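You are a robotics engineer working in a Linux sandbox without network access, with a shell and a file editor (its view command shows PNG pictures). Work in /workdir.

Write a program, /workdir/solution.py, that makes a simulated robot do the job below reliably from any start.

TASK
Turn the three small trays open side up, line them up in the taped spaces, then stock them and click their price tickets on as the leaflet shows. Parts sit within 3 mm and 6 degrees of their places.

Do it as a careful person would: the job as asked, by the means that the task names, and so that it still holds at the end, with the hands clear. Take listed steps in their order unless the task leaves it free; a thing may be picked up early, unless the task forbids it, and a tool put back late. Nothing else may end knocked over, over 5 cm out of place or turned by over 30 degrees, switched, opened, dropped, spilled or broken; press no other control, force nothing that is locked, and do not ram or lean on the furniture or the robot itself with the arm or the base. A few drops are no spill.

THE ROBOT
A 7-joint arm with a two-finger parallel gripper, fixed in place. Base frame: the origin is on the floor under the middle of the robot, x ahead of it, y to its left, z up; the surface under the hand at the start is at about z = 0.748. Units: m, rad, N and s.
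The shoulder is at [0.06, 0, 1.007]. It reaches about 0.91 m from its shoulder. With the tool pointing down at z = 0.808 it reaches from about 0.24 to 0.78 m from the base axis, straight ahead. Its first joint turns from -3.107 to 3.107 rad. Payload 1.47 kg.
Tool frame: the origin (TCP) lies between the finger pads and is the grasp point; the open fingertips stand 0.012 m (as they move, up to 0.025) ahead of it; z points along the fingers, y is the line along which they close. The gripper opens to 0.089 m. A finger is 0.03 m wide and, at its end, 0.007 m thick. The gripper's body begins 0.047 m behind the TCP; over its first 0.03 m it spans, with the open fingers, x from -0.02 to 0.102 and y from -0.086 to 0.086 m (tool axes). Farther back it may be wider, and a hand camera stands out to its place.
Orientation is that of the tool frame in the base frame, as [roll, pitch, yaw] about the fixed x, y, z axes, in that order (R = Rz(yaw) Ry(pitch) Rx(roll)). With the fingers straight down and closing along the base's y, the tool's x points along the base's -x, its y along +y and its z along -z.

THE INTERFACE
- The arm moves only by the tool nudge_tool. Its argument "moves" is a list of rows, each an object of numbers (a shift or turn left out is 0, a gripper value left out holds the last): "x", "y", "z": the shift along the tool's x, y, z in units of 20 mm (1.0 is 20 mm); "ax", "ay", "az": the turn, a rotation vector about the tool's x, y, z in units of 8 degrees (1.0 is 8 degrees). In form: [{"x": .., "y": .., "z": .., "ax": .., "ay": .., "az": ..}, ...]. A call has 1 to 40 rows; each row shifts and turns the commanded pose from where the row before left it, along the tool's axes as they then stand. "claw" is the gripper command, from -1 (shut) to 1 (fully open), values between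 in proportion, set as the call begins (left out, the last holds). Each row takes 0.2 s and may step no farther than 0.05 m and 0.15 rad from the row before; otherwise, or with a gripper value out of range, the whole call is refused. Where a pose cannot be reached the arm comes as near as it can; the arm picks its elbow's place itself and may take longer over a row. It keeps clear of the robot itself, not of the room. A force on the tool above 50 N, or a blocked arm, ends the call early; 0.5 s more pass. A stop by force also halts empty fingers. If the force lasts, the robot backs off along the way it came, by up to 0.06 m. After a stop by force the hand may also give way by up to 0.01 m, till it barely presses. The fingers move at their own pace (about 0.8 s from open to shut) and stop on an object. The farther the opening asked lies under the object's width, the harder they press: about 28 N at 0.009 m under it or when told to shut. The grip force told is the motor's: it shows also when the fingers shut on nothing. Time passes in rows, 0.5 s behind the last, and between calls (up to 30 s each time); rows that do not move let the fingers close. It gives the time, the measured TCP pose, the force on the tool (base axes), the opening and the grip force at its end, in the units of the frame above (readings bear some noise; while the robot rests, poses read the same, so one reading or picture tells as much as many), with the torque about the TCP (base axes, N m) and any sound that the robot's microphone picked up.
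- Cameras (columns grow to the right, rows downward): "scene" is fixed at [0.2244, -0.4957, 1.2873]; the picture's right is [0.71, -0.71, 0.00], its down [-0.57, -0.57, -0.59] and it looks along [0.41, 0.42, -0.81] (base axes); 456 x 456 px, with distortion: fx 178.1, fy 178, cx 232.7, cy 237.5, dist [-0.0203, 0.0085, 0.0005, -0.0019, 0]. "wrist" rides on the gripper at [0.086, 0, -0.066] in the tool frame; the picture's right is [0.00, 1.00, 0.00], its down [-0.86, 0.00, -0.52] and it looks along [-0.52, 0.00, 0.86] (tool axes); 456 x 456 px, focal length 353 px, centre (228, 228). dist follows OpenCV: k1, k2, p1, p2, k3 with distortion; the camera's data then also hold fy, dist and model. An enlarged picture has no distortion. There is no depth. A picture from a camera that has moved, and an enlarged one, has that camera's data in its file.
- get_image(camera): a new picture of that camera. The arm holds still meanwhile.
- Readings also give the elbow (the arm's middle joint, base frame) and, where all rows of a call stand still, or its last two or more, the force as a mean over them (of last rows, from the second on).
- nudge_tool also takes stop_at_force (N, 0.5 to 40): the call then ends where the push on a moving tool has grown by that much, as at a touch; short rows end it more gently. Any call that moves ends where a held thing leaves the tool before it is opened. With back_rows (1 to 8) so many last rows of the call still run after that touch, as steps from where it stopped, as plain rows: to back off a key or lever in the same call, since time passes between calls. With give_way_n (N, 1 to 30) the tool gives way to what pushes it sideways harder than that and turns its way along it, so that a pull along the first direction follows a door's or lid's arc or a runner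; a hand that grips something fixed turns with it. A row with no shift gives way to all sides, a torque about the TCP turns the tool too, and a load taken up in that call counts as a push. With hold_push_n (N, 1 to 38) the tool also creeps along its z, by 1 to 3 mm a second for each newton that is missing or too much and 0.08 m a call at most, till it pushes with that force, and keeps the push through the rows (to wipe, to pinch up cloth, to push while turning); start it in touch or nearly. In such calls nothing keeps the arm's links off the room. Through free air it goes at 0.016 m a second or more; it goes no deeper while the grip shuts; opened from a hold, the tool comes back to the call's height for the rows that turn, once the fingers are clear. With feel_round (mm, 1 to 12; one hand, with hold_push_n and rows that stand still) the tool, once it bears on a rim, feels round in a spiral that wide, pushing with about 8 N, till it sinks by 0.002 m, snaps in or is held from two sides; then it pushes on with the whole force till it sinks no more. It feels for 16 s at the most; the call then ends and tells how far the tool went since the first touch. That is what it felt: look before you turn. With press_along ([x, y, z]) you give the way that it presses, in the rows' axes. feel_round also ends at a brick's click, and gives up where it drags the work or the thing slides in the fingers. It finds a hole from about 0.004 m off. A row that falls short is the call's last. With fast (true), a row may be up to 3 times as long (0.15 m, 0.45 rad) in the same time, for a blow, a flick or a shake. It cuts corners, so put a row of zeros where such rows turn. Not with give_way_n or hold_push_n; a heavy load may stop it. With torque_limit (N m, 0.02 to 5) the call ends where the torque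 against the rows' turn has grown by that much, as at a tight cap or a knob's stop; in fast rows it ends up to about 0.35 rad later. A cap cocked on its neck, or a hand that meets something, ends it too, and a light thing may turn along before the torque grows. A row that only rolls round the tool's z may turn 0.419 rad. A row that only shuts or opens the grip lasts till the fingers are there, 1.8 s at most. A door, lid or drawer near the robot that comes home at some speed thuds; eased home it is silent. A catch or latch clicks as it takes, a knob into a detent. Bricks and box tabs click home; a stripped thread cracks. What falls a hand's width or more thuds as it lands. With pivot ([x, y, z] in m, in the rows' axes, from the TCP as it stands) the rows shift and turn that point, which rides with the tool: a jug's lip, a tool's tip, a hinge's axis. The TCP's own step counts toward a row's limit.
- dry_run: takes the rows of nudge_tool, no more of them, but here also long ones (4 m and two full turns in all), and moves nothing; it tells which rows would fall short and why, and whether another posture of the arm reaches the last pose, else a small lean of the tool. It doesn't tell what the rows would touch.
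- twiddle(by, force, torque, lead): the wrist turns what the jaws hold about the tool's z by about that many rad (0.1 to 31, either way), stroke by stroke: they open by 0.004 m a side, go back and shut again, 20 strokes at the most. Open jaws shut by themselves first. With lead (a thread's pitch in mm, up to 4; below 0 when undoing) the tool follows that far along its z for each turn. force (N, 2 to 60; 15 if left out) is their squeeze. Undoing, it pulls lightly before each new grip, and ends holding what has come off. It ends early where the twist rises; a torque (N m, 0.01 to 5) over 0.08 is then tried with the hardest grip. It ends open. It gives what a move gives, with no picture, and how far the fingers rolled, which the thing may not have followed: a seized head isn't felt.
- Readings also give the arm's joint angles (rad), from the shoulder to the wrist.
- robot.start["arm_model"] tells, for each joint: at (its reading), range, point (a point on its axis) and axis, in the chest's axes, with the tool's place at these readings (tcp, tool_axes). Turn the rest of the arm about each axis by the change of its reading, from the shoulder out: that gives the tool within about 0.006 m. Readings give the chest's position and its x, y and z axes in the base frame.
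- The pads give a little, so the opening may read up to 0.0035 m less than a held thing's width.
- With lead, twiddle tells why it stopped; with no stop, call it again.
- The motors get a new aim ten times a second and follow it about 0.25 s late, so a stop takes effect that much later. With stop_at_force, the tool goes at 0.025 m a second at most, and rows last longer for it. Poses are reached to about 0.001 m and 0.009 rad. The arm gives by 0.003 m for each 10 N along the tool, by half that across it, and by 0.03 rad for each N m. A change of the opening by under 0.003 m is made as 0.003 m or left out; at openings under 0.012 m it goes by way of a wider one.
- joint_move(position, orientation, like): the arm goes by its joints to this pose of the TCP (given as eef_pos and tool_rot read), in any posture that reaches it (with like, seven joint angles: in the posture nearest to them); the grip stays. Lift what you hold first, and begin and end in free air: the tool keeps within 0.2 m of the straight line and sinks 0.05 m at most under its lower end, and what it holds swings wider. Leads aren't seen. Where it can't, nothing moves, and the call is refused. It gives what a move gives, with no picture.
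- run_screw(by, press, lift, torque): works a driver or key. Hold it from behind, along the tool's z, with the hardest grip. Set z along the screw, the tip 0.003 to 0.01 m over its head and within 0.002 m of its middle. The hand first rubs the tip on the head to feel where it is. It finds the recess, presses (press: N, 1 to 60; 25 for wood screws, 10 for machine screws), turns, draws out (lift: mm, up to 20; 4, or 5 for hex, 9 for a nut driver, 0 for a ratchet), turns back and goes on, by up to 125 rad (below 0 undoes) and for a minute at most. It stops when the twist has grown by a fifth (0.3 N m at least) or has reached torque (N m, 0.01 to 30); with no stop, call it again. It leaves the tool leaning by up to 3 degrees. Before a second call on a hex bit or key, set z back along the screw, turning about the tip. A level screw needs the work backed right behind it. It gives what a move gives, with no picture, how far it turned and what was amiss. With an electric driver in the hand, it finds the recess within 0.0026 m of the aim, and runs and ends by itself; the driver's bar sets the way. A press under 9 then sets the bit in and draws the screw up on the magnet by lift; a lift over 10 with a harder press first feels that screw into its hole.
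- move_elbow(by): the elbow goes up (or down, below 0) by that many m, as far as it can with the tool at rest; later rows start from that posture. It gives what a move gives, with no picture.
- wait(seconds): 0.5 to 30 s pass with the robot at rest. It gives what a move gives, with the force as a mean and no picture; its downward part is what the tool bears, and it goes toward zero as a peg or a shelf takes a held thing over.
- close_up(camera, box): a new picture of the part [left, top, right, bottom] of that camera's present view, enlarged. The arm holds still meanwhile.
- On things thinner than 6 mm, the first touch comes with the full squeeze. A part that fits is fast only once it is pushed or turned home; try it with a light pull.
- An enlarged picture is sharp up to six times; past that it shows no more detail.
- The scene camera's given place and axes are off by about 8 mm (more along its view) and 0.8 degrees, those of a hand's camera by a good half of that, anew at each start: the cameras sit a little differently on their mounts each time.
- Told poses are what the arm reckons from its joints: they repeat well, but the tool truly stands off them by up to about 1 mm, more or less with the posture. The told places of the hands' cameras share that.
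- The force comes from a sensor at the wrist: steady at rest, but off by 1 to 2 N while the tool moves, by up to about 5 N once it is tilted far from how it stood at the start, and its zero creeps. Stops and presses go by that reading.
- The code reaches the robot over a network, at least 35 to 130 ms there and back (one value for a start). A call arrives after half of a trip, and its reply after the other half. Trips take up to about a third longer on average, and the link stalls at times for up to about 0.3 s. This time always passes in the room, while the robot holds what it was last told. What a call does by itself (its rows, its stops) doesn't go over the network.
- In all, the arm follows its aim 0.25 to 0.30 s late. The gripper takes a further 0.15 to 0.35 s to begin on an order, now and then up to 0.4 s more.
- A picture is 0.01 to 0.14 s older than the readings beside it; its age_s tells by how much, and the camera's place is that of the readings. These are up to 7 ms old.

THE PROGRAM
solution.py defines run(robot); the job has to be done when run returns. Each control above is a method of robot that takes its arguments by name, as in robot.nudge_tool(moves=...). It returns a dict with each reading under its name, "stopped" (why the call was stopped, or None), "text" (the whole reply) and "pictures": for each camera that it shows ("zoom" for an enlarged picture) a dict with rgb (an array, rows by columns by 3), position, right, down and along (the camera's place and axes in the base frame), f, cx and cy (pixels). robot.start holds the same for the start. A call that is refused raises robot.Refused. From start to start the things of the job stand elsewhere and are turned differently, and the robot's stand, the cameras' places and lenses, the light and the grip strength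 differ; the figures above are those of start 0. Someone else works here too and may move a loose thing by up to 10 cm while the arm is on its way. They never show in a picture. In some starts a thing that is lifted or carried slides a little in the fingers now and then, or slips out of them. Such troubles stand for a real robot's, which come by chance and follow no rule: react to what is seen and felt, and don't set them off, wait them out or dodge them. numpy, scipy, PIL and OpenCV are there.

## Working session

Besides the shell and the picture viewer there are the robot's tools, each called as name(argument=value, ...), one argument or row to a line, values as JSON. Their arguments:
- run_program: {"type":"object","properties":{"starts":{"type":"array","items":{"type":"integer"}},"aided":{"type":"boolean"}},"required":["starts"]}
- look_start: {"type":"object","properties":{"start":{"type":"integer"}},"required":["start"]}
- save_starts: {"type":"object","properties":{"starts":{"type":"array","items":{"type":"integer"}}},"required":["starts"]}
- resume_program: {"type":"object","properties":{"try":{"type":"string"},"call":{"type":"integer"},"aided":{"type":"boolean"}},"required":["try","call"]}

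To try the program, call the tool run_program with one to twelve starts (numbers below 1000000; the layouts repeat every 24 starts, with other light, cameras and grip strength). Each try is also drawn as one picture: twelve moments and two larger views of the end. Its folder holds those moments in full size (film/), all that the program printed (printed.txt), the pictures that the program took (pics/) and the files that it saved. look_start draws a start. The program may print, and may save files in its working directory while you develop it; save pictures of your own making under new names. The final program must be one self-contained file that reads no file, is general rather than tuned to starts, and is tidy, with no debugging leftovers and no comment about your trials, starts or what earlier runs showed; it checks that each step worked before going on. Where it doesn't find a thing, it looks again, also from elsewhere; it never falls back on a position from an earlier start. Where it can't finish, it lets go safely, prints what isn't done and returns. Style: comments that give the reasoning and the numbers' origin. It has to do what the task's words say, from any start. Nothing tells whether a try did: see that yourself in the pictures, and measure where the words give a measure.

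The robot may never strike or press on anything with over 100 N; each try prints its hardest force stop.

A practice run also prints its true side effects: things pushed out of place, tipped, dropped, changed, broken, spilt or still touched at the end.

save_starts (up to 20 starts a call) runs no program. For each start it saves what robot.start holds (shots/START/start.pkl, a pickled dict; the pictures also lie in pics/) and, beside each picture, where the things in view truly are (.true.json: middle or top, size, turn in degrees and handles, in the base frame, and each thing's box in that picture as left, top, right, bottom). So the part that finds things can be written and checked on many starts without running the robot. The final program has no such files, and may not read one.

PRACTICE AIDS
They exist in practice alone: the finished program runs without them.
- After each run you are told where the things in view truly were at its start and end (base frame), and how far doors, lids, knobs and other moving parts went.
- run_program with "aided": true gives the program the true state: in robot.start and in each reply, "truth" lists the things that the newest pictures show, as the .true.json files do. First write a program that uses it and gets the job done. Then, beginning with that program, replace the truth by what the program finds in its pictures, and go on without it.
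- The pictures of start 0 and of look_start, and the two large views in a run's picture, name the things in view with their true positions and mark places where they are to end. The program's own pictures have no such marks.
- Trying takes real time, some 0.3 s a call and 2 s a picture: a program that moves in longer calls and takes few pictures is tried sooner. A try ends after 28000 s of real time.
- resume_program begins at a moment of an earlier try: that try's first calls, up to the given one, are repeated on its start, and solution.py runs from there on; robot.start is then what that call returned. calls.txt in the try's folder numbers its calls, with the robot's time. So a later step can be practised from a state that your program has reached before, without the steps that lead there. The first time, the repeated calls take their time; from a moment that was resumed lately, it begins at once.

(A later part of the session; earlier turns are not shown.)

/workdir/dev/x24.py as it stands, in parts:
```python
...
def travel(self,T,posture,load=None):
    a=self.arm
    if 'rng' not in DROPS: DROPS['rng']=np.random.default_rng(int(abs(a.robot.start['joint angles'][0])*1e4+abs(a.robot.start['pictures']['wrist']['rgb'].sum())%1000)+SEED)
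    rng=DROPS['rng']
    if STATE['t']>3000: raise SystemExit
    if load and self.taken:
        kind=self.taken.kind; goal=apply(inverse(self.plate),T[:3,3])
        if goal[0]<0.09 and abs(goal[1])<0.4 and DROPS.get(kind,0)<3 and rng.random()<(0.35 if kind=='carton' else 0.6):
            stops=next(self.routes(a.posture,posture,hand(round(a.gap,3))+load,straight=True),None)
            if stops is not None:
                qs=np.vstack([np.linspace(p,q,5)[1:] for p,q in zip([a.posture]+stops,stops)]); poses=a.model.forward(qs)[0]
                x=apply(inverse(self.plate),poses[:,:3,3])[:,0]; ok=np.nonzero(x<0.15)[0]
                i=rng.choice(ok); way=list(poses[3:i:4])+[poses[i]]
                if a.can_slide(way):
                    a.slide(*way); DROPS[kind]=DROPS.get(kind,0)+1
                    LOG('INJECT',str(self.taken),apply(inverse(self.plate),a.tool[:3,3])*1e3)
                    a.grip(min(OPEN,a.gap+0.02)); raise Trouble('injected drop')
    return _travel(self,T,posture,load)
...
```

```bash
cd /workdir && sed -i "s/STATE\['t'\]>3000/STATE.get('t',0)>3000/" dev/x24.py && cat dev/dbg.py && cat src/d_scene.py
```

```text
# development only
import pickle, time, sys, traceback
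np.set_printoptions(precision=1, suppress=True, linewidth=200)
T0=time.process_time()
STATE={}
LOGF=open('log.txt','w')
TRACE=open('trace.txt','w')
_print=print
def print(*a,**k):
    _print(*a,**k)
    if 'file' not in k: LOG('PRINT',*a)
def LOG(*a):
    print(f'[{STATE.get("n",0)} t{STATE.get("t",0):.0f} cpu{time.process_time()-T0:.0f}]',*[round(float(x),2) if isinstance(x,(float,np.floating)) else x for x in a],flush=True,file=LOGF)
SHOTS=False
def DBG(scene,tag,half=50):
    a=scene.arm
    LOG(tag,'tool',a.tool[:3,3]*1e3,'err',(a.tool-a.aim)[:3,3]*1e3,'F',a.force,'gap',a.gap*1e3)
    if SHOTS:
        p=SCENECAM; d=a.tool[:3,3]-p['position']; u=p['cx']+p['f']*(d@p['right'])/(d@p['along']); v=p['cy']+p['f']*(d@p['down'])/(d@p['along'])
        u=int(np.clip(u,half,456-half)); v=int(np.clip(v,half,456-half))
        z=a.robot.close_up(camera='scene',box=[u-half,v-half,u+half,v+half])['pictures']['zoom']
        cv2.imwrite(f'd{STATE["n"]:04d}_{tag}.jpg',z['rgb'][...,::-1])
SCENECAM={}
class Spy:
    def __init__(s,r):
        s.r=r; s.start=r.start; s.Refused=r.Refused
        if 'scene' in r.start.get('pictures',{}): SCENECAM.update({k:np.array(v) for k,v in r.start['pictures']['scene'].items() if k in ('position','right','down','along','f','cx','cy')})
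    def __getattr__(s,name):
        f=getattr(s.r,name)
        def g(**k):
            STATE['n']=STATE.get('n',0)+1
            r=f(**k); STATE['t']=r.get('time_s',STATE.get('t',0))
            if 'eef_pos' in r and name not in ('get_image','close_up','dry_run'): TRACE.write(f"{STATE['n']} t{STATE['t']:.1f} {name[:5]} {np.array(r['eef_pos'])*1e3} F{np.array(r['wrist_force'])} gap {r['finger_gap']*1e3:.1f} {r['finger_force']} q{np.array(r['joint angles'])} {len(k.get('moves',[]))} {(r.get('stopped') or '')[:60]}\n"); TRACE.flush()
            if name=='dry_run' and 'every row' not in r['text']: LOG('DRY',r['text'][:300])
            if r.get('stopped') and 'as much as was asked' not in r['stopped']: LOG('STOPPED',name,r['stopped'][:160])
            snd=[k for k in r if 'sound' in k or 'heard' in k]
            if snd: LOG('SOUND',[r[k] for k in snd])
            return r
        return g
def overlay(v,things,k=2):
    im=cv2.resize(np.clip(v.rgb*(0.6+0.4*v.clear[...,None]),0,255).astype('u1'),None,fx=k,fy=k,interpolation=cv2.INTER_CUBIC)
    for t in things:
        u=v.project(t.place)
        if (t.place-v.eye)@v.frame[:3,2]<0.05 or np.abs(u-228).max()>330: continue
        for w in v.project(t.outline(v)[0])*k: cv2.circle(im,(int(w[0]),int(w[1])),1,(255,0,0),-1)
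        u=u*k; cv2.putText(im,f'{t.kind[:2]}{t.state[0]}{t.quality:.2f}',(int(u[0])-25,int(u[1])),0,.5,(255,0,255),2)
        if t.state=='lying': cv2.line(im,tuple(map(int,u)),tuple(map(int,v.project(t.place+0.03*t.frame[:3,0])*k)),(0,0,0),2)
    return im
_notice=Scene.notice
def notice(self,view):
    before=pickle.dumps([(t.kind,t.colour,t.state,t.frame,t.quality) for t in self.things])
    _notice(self,view)
    cv2.imwrite(f'n{STATE["n"]:04d}.jpg',overlay(view,self.things)[...,::-1],[cv2.IMWRITE_JPEG_QUALITY,80])
    pickle.dump(dict(before=before,things=pack(self.things),plate=self.plate,leaflet=self.leaflet,gain=self.gain,mount=self.mount,tool=self.arm.tool,gap=self.arm.gap,q=self.arm.posture),open(f'n{STATE["n"]:04d}.pkl','wb'))
Scene.notice=notice
def restore(robot,d):
    scene=Scene(Arm(Spy(robot))); scene.plate,scene.leaflet,scene.gain,scene.mount=d['plate'],d['leaflet'],d['gain'],d['mount']
    scene.surveyed=True; scene.furnish(scene.plate); scene.things=[Thing(*t) for t in d['things']]
    return scene
def SHOW(scene,view,things,tag):
    if isinstance(view,list):
        ims=[]
        for v in view:
            u,w=np.clip(v.project(apply(things[0].body,things[0].middle)),100,356).astype(int)*2; ims.append(overlay(v,things)[w-200:w+200,u-200:u+200])
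        im=np.hstack(ims)
    else: im=overlay(view,things)
    cv2.imwrite(f's{STATE["n"]:04d}_{tag}.jpg',im[...,::-1],[cv2.IMWRITE_JPEG_QUALITY,85])
def KEEP(scene,views,colour,place,guess):
    if len(views)>3:
        pickle.dump(dict(views=[dict(rgb=np.uint8(np.clip(v.rgb/scene.gain+.5,0,255)),position=v.told[:3,3],right=v.told[:3,0],down=v.told[:3,1],along=v.told[:3,2],f=v.focal,cx=v.centre[0],cy=v.centre[1],screen=(v.screen.frames,v.screen.halves)) for v in views],colour=colour,place=place,guess=guess and pack([guess])[0],
         things=pack(scene.things),plate=scene.plate,leaflet=scene.leaflet,gain=scene.gain,mount=scene.mount,tool=scene.arm.tool,q=scene.arm.posture),open(f'e{STATE["n"]:04d}.pkl','wb'))
def pack(T): return [(t.kind,t.colour,t.state,t.frame,t.quality,t.new) for t in T]
_run=run
def run(robot): _run(Spy(robot))
def go_on(robot,d,first,clicked=()):
    scene=restore(robot,d); scene.clicked=set(clicked); left=steps(scene)
    while not left[0][0].startswith(first): left.pop(0)
    while left and attempt(scene,*left[0]): left.pop(0)
    print('LEFT',[w for w,_ in left])
# --------------------------------------------------------------------------------- the scene

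def viewpoint(target, toward, distance, side):
    """The tool's pose with the camera at `distance` from the target, in the direction `toward`,
    and standing out from the hand toward `side`."""
    up = unit(side - toward * (side @ toward))
    z = np.sin(CAMERA_TILT) * up - np.cos(CAMERA_TILT) * toward
    T = tool_pose(target + distance * toward, np.cross(up, toward), z)
    return T @ pose(-CAMERA)


def leaned(direction, azimuth, angle):
    return turn(np.cross(Z, heading(azimuth)) * angle) @ direction


def over(point, frame, middle, half):
    """Whether a point is over a rectangle that has its middle on the frame's x axis."""
    return (np.abs(apply(inverse(frame), point)[:2] - (middle, 0)) < half).all()


# The usual ways to rest, each with the turn about the frame's z that tells it from the others.
RESTS = {"carton": [("up", 0)], "ticket": [("up", 0), ("lying", 0), ("lying", np.pi)]}


class Scene:
    """What is known of the bench, and how the hand gets about over it and looks at it."""

    def __init__(self, arm):
        self.arm, self.things = arm, []
        self.gain, self.mount = np.ones(3), np.zeros(6)
        self.plate = self.plate_body = self.leaflet = None
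        self.clicked = set()        # the colours of the tickets that have held against a pull
        self.surveyed = False       # things that turn up after that may have fallen anyhow
        self.taken = None           # what has been picked up and not put down
        self.strays = []            # the colours and places that the last picture left unexplained
        self.failures, self.rng = 0, np.random.default_rng(0)
        # Until the plate is found, the hand keeps over everything that may stand on the bench.
        self.ground = Solid.of(((0.2, -1, 0), (1.2, 1, PLATE_TOP + 0.08)))
        self.walls = Solid.of(((0.66, -1, 0), (1.2, 1, PLATE_TOP + 0.27)))
        self.column = Solid.of(((-0.07, -0.07, -0.4), (0.07, 0.07, 0.07))).moved(pose(arm.model.shoulder))

    # What stands where

    def solids(self, *but):
        return sum((thing.solid for thing in self.things if thing not in but), Solid())

    def obstacles(self, *but):
        return self.ground + self.walls + self.column + self.solids(*but)

    def stock(self):
        """The room that the trays' cartons take up, or will."""
        a, b, _ = TRAY_RIM
        return sum((Solid.of(((-a, -b, 0), (a, b, TRAY_FLOOR + CARTON[tray.colour][2]))).moved(tray.frame)
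                    for tray in self.all("tray")), Solid())

    def all(self, kind, colour=None):
        return [thing for thing in self.things
                if thing.kind == kind and colour in (None, thing.colour)]

    def loose(self, *but):
        return [thing for thing in self.things if thing.kind != "tray" and thing not in but]

    def missing(self, colour):
        """The kinds of which not all of that colour are known."""
        return [kind for kind in NUMBER if len(self.all(kind, colour)) < NUMBER[kind]]

    def renew(self, old, new):
        self.things = [thing for thing in self.things + [new] if thing not in (old, None)]
        return new

    def space(self, colour):
        return self.plate @ pose(Y * SPACES[colour] * SPACE_PITCH)

    def outward(self, point):
        """The azimuth of a point as seen from the shoulder."""
        x, y, _ = point - self.arm.model.shoulder
        return np.arctan2(y, x)

    def tray_at(self, point):
        return next((tray for tray in self.all("tray") if over(point, tray.frame, 0, TRAY_RIM[:2])), None)

    def floor(self, point):
        """The height of what a thing at this point rests on; None where nothing can rest."""
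        if self.tray_at(point) and self.tray_at(point).state == "up":
            return self.plate[2, 3] + TRAY_FLOOR
        if over(point, self.plate, PLATE_MIDDLE, PLATE_HALF):
            return self.plate[2, 3]
        on_bench = over(point, self.plate, np.mean(BENCH_X), (np.ptp(BENCH_X) / 2, BENCH_Y))
        on_leaflet = self.leaflet is not None and over(point, self.leaflet, 0.2, (0.195, LEAFLET_HALF))
        return self.plate[2, 3] - PLATE_THICK if on_bench and not on_leaflet else None

    # Getting about

    def whim(self):
        """Added to the costs of choices, so that what has just failed is tried in another way."""
        return 0.5 * self.failures * self.rng.random()

    def clearance(self, postures, body, obstacles):
        """The least gap to the obstacles that the arm, with `body` in its tool frame, leaves."""
        model = self.arm.model
        return min(body.moved(model.forward(postures)[0]).spacing(obstacles),
                   model.links(postures).spacing(self.ground + self.walls))

    def routes(self, start, goal, body, *but, straight=False):
        """Clear ways from one posture to another, each a list of postures with the joints moving
        evenly in between. Where the direct way isn't clear, the arm is first drawn in and up. The
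        `straight` ways keep the TCP over the line between the ends, and so over the bench."""
        model, obstacles = self.arm.model, self.obstacles(*but)
        margin = min(0.012, self.clearance([start, goal], body, obstacles) - 0.001)

        def clear(stops):
            return all(self.clearance(np.linspace(a, b, 3 + int(np.abs(b - a).max() / 0.04)),
                                      body, obstacles) > margin for a, b in zip([start] + stops, stops))

        def drawn_in(q, part):
            return q + part * np.array([0, -0.55 - q[1], -q[2], 1.9 - q[3], 0, 0, 0])

        for rise in (0, 0.03, 0.07, 0.12) if straight else ():
            even = np.linspace(start, goal, 3 + int(np.abs(goal - start).max() / 0.35))
            poses = model.forward(even)[0]
            poses[:, :3, 3] = np.linspace(poses[0, :3, 3], poses[-1, :3, 3], len(even)) + rise * Z
            postures, arrived = model.solve(poses[1:-1], even[1:-1])
            if arrived.all() and all(map(model.in_reach, poses[1:-1])) and clear([*postures, goal]):
                yield [*postures, goal]
        for first, last in sorted(product((0, 0.12, 0.3, 0.6, 1), repeat=2), key=sum):
            stops = [drawn_in(q, part) for q, part in ((start, first), (goal, last)) if part] + [goal]
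            if clear(stops):
                yield stops

    def travel(self, T, posture, load=None):
        """Takes the tool, and a load in its frame, to a pose. No joint turns by more than 1.2 rad
        in one call, so that the robot has no reason to choose another way than the checked one.
        A load goes straight and at 0.15 m/s: should it slip, it isn't flung off the bench."""
        arm = self.arm
        body = hand(max(arm.opening, round(arm.gap, 3))) + (load or Solid())
        stops = next(self.routes(arm.posture, posture, body, straight=bool(load)), None)
        if stops is None:
            raise Trouble("no clear way there")
        postures = [q for a, b in zip([arm.posture] + stops, stops)
                    for q in np.linspace(a, b, 2 + int(np.abs(b - a).max() / (0.6 if load else 1.2)))[1:]]
        poses = [*arm.model.forward(postures)[0][:-1], T]
        if load and arm.can_slide(poses):
            arm.slide(*poses)
            LOG('carried', len(poses), max(P[2, 3] for P in poses) - T[2, 3], arm.posture - posture)
            if np.abs(arm.posture - posture).max() > 0.3:       # the robot has chosen another elbow
                arm.swing(T, posture)
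        else:
            if load: LOG('SWUNG')
            for stop, q in zip(poses, postures):
                arm.swing(stop, q)

    def postures_along(self, path, near=None):
        """Postures along a path of tool poses; None if the arm can't follow it. They are sought
        from either end: close to the robot, the path's end may need the elbow swung aside."""
        model = self.arm.model
        for way in (1, -1):
            for start in model.postures(path[::way][0], self.arm.posture if near is None else near):
                postures = model.follow(start, path[::way])
                if postures is not None and model.links(postures).spacing(self.ground + self.walls) > 0.005:
                    return postures[::way]
        return None

    def posture_for(self, path, body, obstacles, margin):
        """The same, if `body` (in the tool frame) also keeps a margin to the obstacles."""
        if all(map(self.arm.model.in_reach, path)) and body.moved(path).spacing(obstacles) > margin:
            return self.postures_along(path)
        return None

    def back_off(self):
        """After trouble: sets down what the hand may hold, opens a little, and rises."""
        arm = self.arm
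        for _ in range(3):
            try:
                arm.call(arm.robot.wait, seconds=0.5)
                if arm.holding:
                    drop = arm.aim[2, 3] - PLATE_TOP + PLATE_THICK
                    arm.slide(shifted(arm.aim, -Z * drop), step=0.003, stop_at_force=4, pressing=True)
                    arm.grip(min(OPEN, arm.gap + 0.008))
                back = arm.aim @ pose(-0.02 * Z)
                arm.slide(back, shifted(back @ pose(-0.02 * Z), 0.06 * Z), step=0.01, pressing=True)
                return
            except Trouble as trouble:
                print(f"While backing off: {trouble}.")

    # Looking

    def snap(self):
        """A picture from where the hand is."""
        screen = fingers(round(self.arm.gap, 3)).moved(self.arm.tool)
        return View(self.arm.picture(), screen, self.gain, self.mount)

    def go_look(self, target, distance, toward=Z, side=None):
        """Takes the camera to see the target from a direction, or as nearly so as the arm can.
        The sides lie 10 degrees off the plate's edges: pixel rows along an edge make it step.
        With the elbow bent by over 2.55 rad the hand would come too near the arm itself."""
        arm, outward = self.arm, self.outward(target)
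        sides = np.arange(10, 360, 40) * DEG if side is None else side + np.array([0, 20, -20]) * DEG
        present = np.arctan2(arm.tool[1, 0], arm.tool[0, 0])
        trials = []
        for lean, azimuth, farther in product(range(-40, 41, 10), sides, (0, 0.06)):
            cost = (abs(lean) / 10 + farther * 20 + 0.15 * abs(wrap(azimuth - present))
                    + 0.3 * abs(wrap(azimuth - (outward if side is None else side))) + self.whim())
            trials.append((cost, viewpoint(target, leaned(toward, outward, lean * DEG),
                                           distance + farther, heading(azimuth))))
        obstacles = self.obstacles()
        for _, T in sorted(trials, key=lambda trial: trial[0]):
            postures = self.posture_for([T], hand(OPEN), obstacles, 0.02)
            if (postures is not None and postures[0, 3] < 2.55
                    and next(self.routes(arm.posture, postures[0], hand(OPEN)), None)):
                arm.grip(OPEN)
                return self.travel(T, postures[0])
        raise Trouble("no place to look from")

    def view(self, target, distance, toward=Z):
        self.go_look(target, distance, toward)
        return self.snap()

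    def look(self, target, distance, toward=Z):
        self.notice(self.view(target, distance, toward))

    def in_plain_sight(self, point, view):
        """What stands in a tray shows well only from above that tray."""
        tray = self.tray_at(point)
        return not tray or np.linalg.norm((view.eye - tray.place)[:2]) < 0.08

    def notice(self, view):
        """Brings the cartons and tickets up to date with a picture. Those that it shows well are
        fitted anew. One that no longer fits is kept only if its colour is still there and nothing
        explains that better: a lamp's sheen can hide half of a carton."""
        doubtful = []
        for thing in self.loose():
            others = self.obstacles(thing)
            if self.in_plain_sight(thing.place, view) and cover(thing, view, others)[0] > 0.75:
                fit = refine(thing, [view], others, reaches=(0.004, 0.0015, 0.001))
                coloured = cover(fit, view, others)[1]
                sure = fit.quality > 0.85 and coloured > 0.3
                self.renew(thing, fit if sure else None)
                if not sure and coloured > (0.3 if fit.quality > 0.6 else 0.7):
                    doubtful.append(fit if fit.quality > 0.6 else replace(thing, quality=0.6))
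        self.strays = []
        for colour in SPACES:
            self.discover(view, colour)
        for thing in doubtful:
            rivals = [other for other in self.loose()
                      if other.colour == thing.colour and other.solid.spacing(thing.solid) < -0.003]
            if all(other.quality < thing.quality for other in rivals):
                self.things = [other for other in self.things if other not in rivals] + [thing]

    def discover(self, view, colour):
        """Adds the things behind the patches of a colour that no known thing explains."""
        pixel = view.pixel(view.on_level(view.centre, PLATE_TOP))
        unknown = np.ones(view.clear.shape, np.uint8)
        for thing in self.all("carton", colour) + self.all("ticket", colour):
            if cover(thing, view, Solid())[1] > 0.3:
                unknown &= 1 - view.draw(thing.parts())
        for _ in range(10):
            # Opening by 12 mm drops the tape, and the fringes left round known things.
            evidence = view.patches[colour] * unknown
            left = cv2.morphologyEx(np.uint8(evidence * view.clear > 0.5), cv2.MORPH_OPEN, disc(0.006 / pixel))
            count, labels, stats, middles = cv2.connectedComponentsWithStats(left)
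            i = 1 + stats[1:, 4].argmax() if count > 1 else 0
            if not i or stats[i, 4] * pixel ** 2 < 0.0009:      # a tray's sticker is 6 cm2
                return
            patch, others = np.uint8(labels == i), self.solids()
            middle = view.on_level(middles[i], PLATE_TOP + 0.02)
            level = self.floor(middle)
            if level is not None and self.in_plain_sight(middle, view):
                reach = max(0.025, stats[i, 2:4].max() * pixel / 2 - 0.02)
                thing = identify(colour, view.on_level(middles[i], level + 0.02) - 0.02 * Z, reach,
                                 [view], evidence * cv2.dilate(patch, disc(0.020 / pixel)), others)
                # A carton that the picture cuts off may pass for a ticket.
                cut = (patch > cv2.erode(view.clear, disc(3), borderValue=0)).any()
                if (thing and (view.draw(thing.parts()) & patch).any() and cover(thing, view, others)[0] > 0.7
                        and thing.solid.spacing(others) > -0.006 and not (cut and thing.kind == "ticket")):
                    self.things.append(replace(thing, new=self.surveyed))
                    patch = view.draw(thing.parts())
                else:
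                    self.strays.append((colour, middle))
            unknown &= 1 - patch

    def examine(self, colour, place, guess=None):
        """Looks at a place from above and from the sides, and makes out the thing of that colour
        there and how it lies. It is first taken to be the `guess`, resting as usual."""
        yaw = yaw_of(guess.frame if guess else self.plate)
        views = [self.view(place, 0.28)]
        views += [self.view(place, 0.28, leaned(Z, yaw + side, 28 * DEG)) for side in (0, np.pi)]
        others, fits = self.obstacles(guess), []
        if guess and guess.state != "askew":
            fits = [refine(replace(guess, state=state, frame=guess.frame @ spun(Z * half)), views, others)
                    for state, half in RESTS[guess.kind]]
        elif guess:
            fits = [refine(guess, views, others, level=False)]
        best = max(fits, key=lambda fit: fit.quality, default=None)
        LOG('examine', colour, guess and guess.kind, [round(f.quality, 2) for f in fits], apply(inverse(self.plate), place) * 1e3)
        if not best or best.quality < 0.85:
            views += [self.view(place, 0.28, leaned(Z, yaw + side * np.pi / 2, 28 * DEG)) for side in (1, -1)]
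            self.renew(guess, None)
            fits = [refine(fit, views, others, level=fit.state != "askew") for fit in fits]
            fits += self.tumbled(colour, place, views)
            best = max(fits, key=lambda fit: fit.quality - 0.1 * (fit.state == "askew"), default=None)
        self.renew(guess, None)
        KEEP(self, views, colour, place, guess)
        if not best or best.quality < 0.6:
            return None
        if best.kind == "carton":
            if best.state == "askew":
                views += [self.view(apply(best.body, best.middle), 0.28, unit(Z + 0.6 * end * best.body[:3, 0]))
                          for end in (1, -1)]
            quarters = quarter_turns(best, views, others)
            if quarters:
                rolled = best.body @ about(best.middle, X * quarters * np.pi / 2)
                best = refine(replace(best, state="askew", frame=rolled), views, others, level=False)
        best = self.at_rest(best, views, others)
        if best.kind == "ticket" and best.state == "up" and label_side(best, views) < 0:
            best = replace(best, frame=best.frame @ spun(Z * np.pi))
        LOG('examined', str(best), best.state, best.quality, apply(inverse(self.plate), best.place) * 1e3, 'z', best.body[:3, 2], 'x', best.body[:3, 0])
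        SHOW(self, views, [best], 'exam')
        return self.renew(None, replace(best, new=False))

    def make_sure(self, things):
        """Examines those that one picture from above doesn't settle."""
        for thing in things:
            if thing.new or thing.quality < 0.8:
                self.examine(thing.colour, thing.place, thing)

    def tumbled(self, colour, place, views):
        """Fits, in any pose, of the things of that colour that aren't known to be elsewhere."""
        known = sum((thing.solid for thing in self.loose() if thing.colour == colour), Solid())
        others, middle, fits = self.obstacles(), np.r_[place[:2], PLATE_TOP + 0.02], []
        lines = [sight_lines(view, middle, colour, known, others) for view in views]
        found = [pair for kind in self.missing(colour) or NUMBER
                 for pair in tumble(Thing(kind, colour, "askew", pose(middle)), lines, self.rng)[:5]]
        for score, thing in found:
            if score > max(0.4, max(found, key=lambda pair: pair[0])[0] - 0.1):
                fits.append(refine(thing, views, others, level=False))
        LOG('tumbled', [(t.kind[0], round(float(s), 2)) for s, t in found], [round(f.quality, 2) for f in fits])
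        return [fit for fit in fits if fit.solid.spacing(others) > -0.008]

    def at_rest(self, thing, views, others):
        """A thing that was fitted as askew, in its usual state if it is in one."""
        for state, half in RESTS[thing.kind] if thing.state == "askew" else ():
            frame = thing.body @ spun(Z * half) @ inverse(LAID if state == "lying" else np.eye(4))
            level = self.floor(frame[:3, 3])
            if frame[2, 2] > np.cos(10 * DEG) and level is not None and abs(frame[2, 3] - level) < 0.006:
                fit = refine(replace(thing, state=state, frame=flat(*frame[:2, 3], level, yaw_of(frame))), views, others)
                if fit.quality > thing.quality - 0.12:
                    return fit
        return thing

    def survey(self):
        """Looks over the strip behind the plate from end to end, and beside the plate's ends."""
        start = np.sign(apply(inverse(self.plate), self.arm.tool[:3, 3])[1]) or 1
        for y in start * np.linspace(0.5, -0.5, 6):
            self.look(apply(self.plate, (0.20 - 0.06 * (abs(y) > 0.4), y, 0)), 0.42)
        self.surveyed = True

    def search(self, colour, found, start):
        """Looks over the whole bench, beginning near `start`, till a thing of that colour is
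        `found`; the second time at a slant, which moves a lamp's sheen."""
        places = [apply(self.plate, (x, k * SPACE_PITCH, 0)) for x in (0, 0.19, 0.36) for k in range(-2, 3)]
        places.sort(key=lambda place: np.linalg.norm((place - start)[:2]))
        tried = []
        for toward, place in product((Z, leaned(Z, 1.0, -10 * DEG)), places):
            if found():
                break
            self.look(place, 0.42, toward)
            for stray in [stray for shade, stray in self.strays if shade == colour]:
                if not found() and all(np.linalg.norm(stray - other) > 0.02 for other in tried):
                    tried.append(stray)
                    self.examine(colour, stray)
        return found()

    def get_bearings(self):
        """Finds the plate, the camera's mount, the leaflet and the trays."""
        arm, shots = self.arm, []

        def shoot(target, distance, side, lean=0):
            self.go_look(target, distance, leaned(Z, side * DEG, lean * DEG), side * DEG)
            shots.append((arm.picture(), arm.tool))

        def views():
            return [View(picture, fingers(OPEN).moved(tool), self.gain, self.mount) for picture, tool in shots]

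        for x in (0.53, 0.42, 0.60):
            for y, side in ((0.25, 12), (0, -8), (-0.25, -12)):
                shoot(np.array([x, y, PLATE_TOP]), 0.53, side)
            self.gain = white_balance([picture for picture, _ in shots])
            score, plate = find_plate(views())
            if score > 0.6:     # a plate scores 0.9 to 1.4
                break
        else:
            raise Trouble("the plate isn't to be seen")
        overviews = len(shots)
        self.furnish(plate)
        self.walls += Solid.of(((-0.2, -0.6, 0), (0.3, 0.6, 0.08)),
                               ((0.24, -0.6, 0), (0.5, 0.6, 0.27))).moved(plate)
        # Views with the camera on all sides of the hand tell its mount from the plate's place.
        for distance in (0.30, 0.36):
            for y, side, lean in ((-0.119, -110, -10), (-0.119, -20, 31), (0, 35, 10),
                                  (0.119, 20, 31), (0.119, 110, -10)):
                shoot(apply(plate, (0.02, y, 0)), distance, side, lean)
            self.plate, self.mount, miss = calibrate(views(), plate, shots[0][1])
            if miss < 0.4:      # a good fit misses by 0.2 px
                break
        else:
            raise Trouble("the tape can't be made out")
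        for x in (0.26, 0.34):
            for y in (0.2, -0.2):
                shoot(apply(self.plate, (x, y, 0)), 0.42, 8, -8)
            self.leaflet = find_leaflet(views(), self.plate)
            if self.leaflet is not None:
                break
        self.furnish(self.plate)
        for colour in SPACES:
            middle = self.space(colour)[:3, 3]
            near = sorted(views()[:overviews], key=lambda view: np.linalg.norm(view.eye - middle))
            tray = find_tray(near[:2], middle, 0.1)
            self.things.append(replace(tray or Thing("tray", colour, "down", self.space(colour)),
                                       colour=colour))

    def furnish(self, plate):
        """Sets up the fixed obstacles: bench, plate and studs; wall and leaflet."""
        (a, b), low = PLATE_HALF, -PLATE_THICK
        spans = [((BENCH_X[0], -1, low - 0.1), (1, 1, low)),
                 ((PLATE_MIDDLE - a, -b, low), (PLATE_MIDDLE + a, b, 0))]
        spans += [((STUD_X - 0.003, k * SPACE_PITCH + y - 0.003, 0),
                   (STUD_X + 0.003, k * SPACE_PITCH + y + 0.003, STUD_HEIGHT))
                  for k in SPACES.values() for y in (-0.025, 0.025)]
        self.ground, self.plate_body = Solid.of(*spans).moved(plate), Solid.of(spans[1]).moved(plate)
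        self.walls = Solid.of(((-0.4, BENCH_Y, low), (1, 1, 1))).moved(plate)
        if self.leaflet is not None:    # all that lies behind its face, with 3 mm to spare
            half = LEAFLET_HALF + 0.003
            sheet = Solid.of(((-0.003, -half, 0), (0.2, half, LEAFLET_LENGTH)))
            self.walls += sheet.moved(self.leaflet @ spun(Y * LEAFLET_LEAN))
```

```bash
cd /workdir && cat src/e_plan.py src/z_run.py
```

```text
# ------------------------------------------------------------------------ taking and putting

LIFT = 0.085        # takes a thing from the bench 10 mm over the trays' handles
# The opening asked lies so far under a thing's width. That presses a soft carton with 15 N; the
# full 28 N would dent it.
SQUEEZE = 0.0065


@dataclass(eq=False)
class Grip:
    """A way to take a thing, with the tool's pose in its body's frame."""
    cost: float
    width: float
    tool: np.ndarray


@dataclass(eq=False)
class Goal:
    """Where a thing is to rest, and its body's frame as the fingers let go."""
    cost: float
    thing: Thing
    body: np.ndarray


@dataclass(eq=False)
class Reach:
    """One end of a move: the hand's way down, its opening, and what the tightness there costs."""
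    path: np.ndarray
    opening: float
    cost: float
    postures: np.ndarray = None


@dataclass(eq=False)
class Move:
    cost: float
    thing: Thing
    grip: Grip
    goal: Goal
    take: Reach
    put: Reach


def pinch(cost, width, tip, y, z):
    """The grips, with the camera on either side, that have the fingertips' middle at `tip`."""
    return [Grip(cost, width, tool_pose(tip - z * fingertip(width), side * y, z)) for side in (1, -1)]


def way_down(T, load, others):
    """From above to a tool pose, in the plane of the pads; at a slant if the load lies under an
    overhang there. None if it can't get out."""
    for slant in (0, 20 * DEG, -20 * DEG):
        up = turn(T[:3, 1] * slant) @ unit(Z - T[2, 1] * T[:3, 1])
        path = between(shifted(T, LIFT * up), T, 6)
        if load.moved(path).spacing(others, 0) > load.moved(T).spacing(others, 0) - 0.003:
            return path
    return None


def reach_for(scene, thing, body, T, width, *but):
    """The way down to a tool pose at a thing whose body's frame is `body`, with the opening that
    leaves the most room; None if there is no room. Gaps under 6 mm cost, but not those to the
    ground, whose height is known to a millimetre."""
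    if T[2, 2] > -0.3 or not scene.arm.model.in_reach(T):
        return None
    others, own = scene.walls + scene.column + scene.solids(thing, *but), thing.shape.moved(body)
    shut = hand(width).moved(T)
    if (shut.spacing(scene.ground) < 0.0005 or own.spacing(others) < -0.004
            or PALM.moved(T).spacing(scene.stock()) < 0.003):
        return None
    path, most, rooms = way_down(T, own.moved(inverse(T)), others), shut.spacing(others, 0.006), []
    if path is None or most <= 0:
        return None
    for side in (0.012, 0.0065, 0.004, 0.0018):
        opening = round(min(width + 2 * side, OPEN), 4)
        swept = hand(opening).moved(path)
        if swept.spacing(scene.ground) > 0.0005:
            rooms.append((min(most, swept.spacing(others + own, 0.006)), opening))
            if rooms[-1][0] == most:
                break
    room, opening = max(rooms, default=(0, 0))
    return Reach(path, opening, (0.006 - room) / 0.002) if room > 0.0005 else None


def with_postures(scene, reach, near):
    postures = scene.postures_along(reach.path, near)
    if postures is None:
        return None
    return replace(reach, postures=postures, cost=reach.cost + scene.arm.model.strain(postures[-1], near))


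def taking(scene, thing, grip, *but):
    """The hand's way to a grip, with the arm's postures, or None."""
    take = reach_for(scene, thing, thing.body, thing.body @ grip.tool, grip.width, *but)
    return with_postures(scene, take, scene.arm.posture) if take else None


def can_take(scene, grips, *but):
    """Tells of a goal whether the thing could be taken from there by one of the grips."""
    return lambda goal: any(taking(scene, goal.thing, grip, *but) for grip in grips)


def load_of(thing, grip):
    return thing.shape.moved(inverse(grip.tool))


def plan_move(scene, thing, grips, goals, wanted=lambda goal: True):
    """The cheapest move of a thing by one of the grips to one of the goals, or None. A goal has to
    be `wanted` too, which is asked last because it may take long."""
    grips, goals = (sorted([replace(choice, cost=choice.cost + scene.whim()) for choice in choices],
                           key=lambda choice: choice.cost) for choices in (grips, goals))
    best, wanted = None, lru_cache(None)(wanted)
    for grip in grips:
        if not goals or best and grip.cost + goals[0].cost >= best.cost:
            break
        take = taking(scene, thing, grip)
        for goal in goals if take else []:
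            cost = grip.cost + take.cost + goal.cost
            if best and cost >= best.cost:
                break
            put = reach_for(scene, thing, goal.body, goal.body @ grip.tool, grip.width)
            if not put or best and cost + put.cost >= best.cost or not wanted(goal):
                continue
            put = with_postures(scene, put, take.postures[0])
            if not put or best and cost + put.cost >= best.cost:
                continue
            body = hand(grip.width) + load_of(thing, grip)
            if next(scene.routes(take.postures[0], put.postures[0], body, thing, straight=True), None):
                best = Move(cost + put.cost, thing, grip, goal, take, put)
    return best


def free_goals(scene, thing, state, lie=np.eye(4)):
    """Goals on the bench behind the plate and beside its ends; `lie` is the frame of a thing that
    is to be askew, on such a spot. The cheapest have much room round them, and are near the thing,
    far from the bench's open edges, and 0.55 m from the shoulder, where the hand can lean any way."""
    spots = [(x, y) for x in (0.17, 0.205) for y in np.arange(-0.52, 0.53, 0.04)]
    spots += [(x, y) for x in np.arange(-0.11, 0.14, 0.04) for y in (-0.51, 0.51)]
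    others, patch = scene.walls + scene.solids(thing), Solid.of(((-0.04, -0.04, 0), (0.04, 0.04, 0.05)))
    goals = []
    for x, y in spots:
        spot = scene.plate @ pose((x, y, -PLATE_THICK))
        room, place = patch.moved(spot).spacing(others, 0.04), spot[:3, 3]
        if room > 0.015:
            radius = np.linalg.norm((place - scene.arm.model.shoulder)[:2])
            cost = (30 * (0.04 - room) + 3 * apart(spot, thing.frame) + 8 * abs(radius - 0.55)
                    + 15 * max(0, 0.15 - x + BENCH_X[0]) + 15 * max(0, 0.15 - y - BENCH_Y))
            for degrees in range(0, 360, 30):
                resting = replace(thing, state=state, frame=spot @ spun(Z * degrees * DEG) @ lie,
                                  new="askew" in (state, thing.state))
                goals.append(Goal(cost, resting, resting.body))
    return goals


def holds(arm, width):
    """Whether the fingers are shut on something that wide. The pads give by up to 3.5 mm."""
    return arm.holding and width - 0.0045 < arm.gap < width + 0.003


def take(scene, move):
    """Shuts the fingers on the thing. A last picture on the way shows whether it is still there;
    being at a slant, that picture is true to 3 mm only."""
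    arm, thing, path = scene.arm, move.thing, move.take.path
    scene.travel(path[0], move.take.postures[0])
    arm.grip(move.take.opening)
    view, others = scene.snap(), scene.obstacles(thing)
    fit = refine(thing, [view], others, reaches=(0.003, 0.0015, 0.001))
    share, coloured = cover(fit, view, others)
    LOG('hover', fit.quality, share, coloured, (inverse(thing.frame) @ fit.frame)[:2, 3] * 1e3, wrap(yaw_of(fit.frame) - yaw_of(thing.frame)) / DEG); SHOW(scene, view, [fit], 'hover')
    if share > 0.3 and (fit.quality < 0.45 or coloured < 0.25 or not near(fit.frame, thing.frame, 0.004, 5)):
        scene.notice(view)
        raise Trouble(f"the {thing} isn't where it was")
    arm.slide(path[1])
    if arm.slide(path[-1], step=0.004, stop_at_force=5) and apart(arm.tool, path[-1]) > 0.003:
        raise Trouble(f"the fingers met something at the {thing}")
    arm.grip(move.grip.width - SQUEEZE if move.grip.width > 0.02 else 0)
    DBG(scene, 'shut')
    if not holds(arm, move.grip.width):
        raise Trouble(f"the fingers missed the {thing}")
    scene.renew(thing, None)
    scene.taken = thing


def bring(scene, move):
    """Lifts the held thing and carries it over its place."""
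    arm = scene.arm
    arm.slide(move.take.path[-2], step=0.005)
    arm.slide(move.take.path[0], step=0.015)
    DBG(scene, 'lifted')
    if holds(arm, move.grip.width):
        scene.travel(move.put.path[0], move.put.postures[0], load_of(move.thing, move.grip))
    if not holds(arm, move.grip.width):
        raise Trouble(f"the {move.thing} has slipped")


def let_go(scene, move):
    arm = scene.arm
    DBG(scene, 'put')
    arm.grip(move.put.opening)
    scene.renew(None, move.goal.thing)
    scene.taken = None
    arm.slide(move.put.path[-2], step=0.006)
    arm.slide(move.put.path[0], step=0.02)


def put(scene, move):
    """Sets the held thing down. It is let go 0.5 mm over its place: pressing it on would push it
    aside, as the arm gives askew."""
    arm, path = scene.arm, shifted(move.put.path, 0.0005 * Z)
    arm.slide(path[1])
    if arm.slide(path[-2], step=0.005, stop_at_force=5) or (
            arm.slide(path[-1], step=0.002, stop_at_force=3) and apart(arm.tool, path[-1]) > 0.012):
        raise Trouble(f"the {move.thing} met something over its place")
    let_go(scene, move)


def carry(scene, move, finish=put):
    """Makes a move. If it fails with the thing still in the hand, that goes back where it was.
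    For a small correction the thing is raised by just 2 mm."""
    arm, start, end = scene.arm, move.take.path[-1], move.put.path[-1]
    LOG('MOVE', move.thing.kind, move.thing.colour, move.thing.state, '->', move.goal.thing.state, 'cost', move.cost, 'grip', move.grip.cost, 'tilt', np.arccos(-move.take.path[-1][2, 2]) / DEG, np.arccos(-move.put.path[-1][2, 2]) / DEG, 'open', move.take.opening * 1e3, move.put.opening * 1e3, 'rooms', move.take.cost, move.put.cost, 'from', apply(inverse(scene.plate), move.thing.place) * 1e3, 'to', apply(inverse(scene.plate), move.goal.thing.place) * 1e3)
    take(scene, move)
    if finish is put and apart(start, end) < 0.012 and np.linalg.norm(twist(start, end)) < 15 * DEG:
        arm.slide(shifted(start, 0.002 * Z), shifted(end, 0.002 * Z), shifted(end, 0.0005 * Z), step=0.002)
        return let_go(scene, move)
    try:
        bring(scene, move)
        finish(scene, move)
        scene.failures = 0
    except Trouble:
        if holds(arm, move.grip.width):
            arm.slide(shifted(arm.tool, Z * max(0.005, move.put.path[0][2, 3] - arm.tool[2, 3])), step=0.01)
            scene.travel(move.take.path[0], move.take.postures[0], load_of(move.thing, move.grip))
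            put(scene, replace(move, goal=Goal(0, move.thing, move.thing.body), put=move.take))
        raise


# ------------------------------------------------------------------------------------- the job

TRIES = 10


def steps(scene):
    """The job's steps in their order: what each is to do, and the function that does it. The outer
    trays make room first, and the middle one is turned first."""
    listed = [("find the plate", scene.get_bearings), ("look over the bench", scene.survey)]
    for words, step, colours in (
            ("slide the tray for the {} cartons to where it is turned", stage_tray, ("green", "blue", "yellow")),
            ("turn the tray for the {} cartons", turn_tray, ("yellow", "green", "blue")),
            ("line up the tray for the {} cartons", line_up_tray, SPACES),
            ("stock the {} cartons", stock_tray, SPACES),
            ("click the {} ticket on", fit_ticket, SPACES),
            ("check the {} cartons and their tray", partial(stock_tray, allowed=0.0022), SPACES)):
        listed += [(words.format(colour), partial(step, scene, colour)) for colour in colours]
    return listed


def attempt(scene, words, step):
    for _ in range(TRIES):
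        try:
            LOG('STEP', words)
            step()
            scene.failures = 0
            return True
        except Trouble as trouble:
            print(f"Trying to {words}: {trouble}.")
            scene.failures += 1
            scene.back_off()
    return False


def run(robot):
    scene = Scene(Arm(robot))
    left = steps(scene)
    while left and attempt(scene, *left[0]):
        left.pop(0)
    print("Not done: " + "; ".join(words for words, _ in left) + "." if left else "All done.")
```

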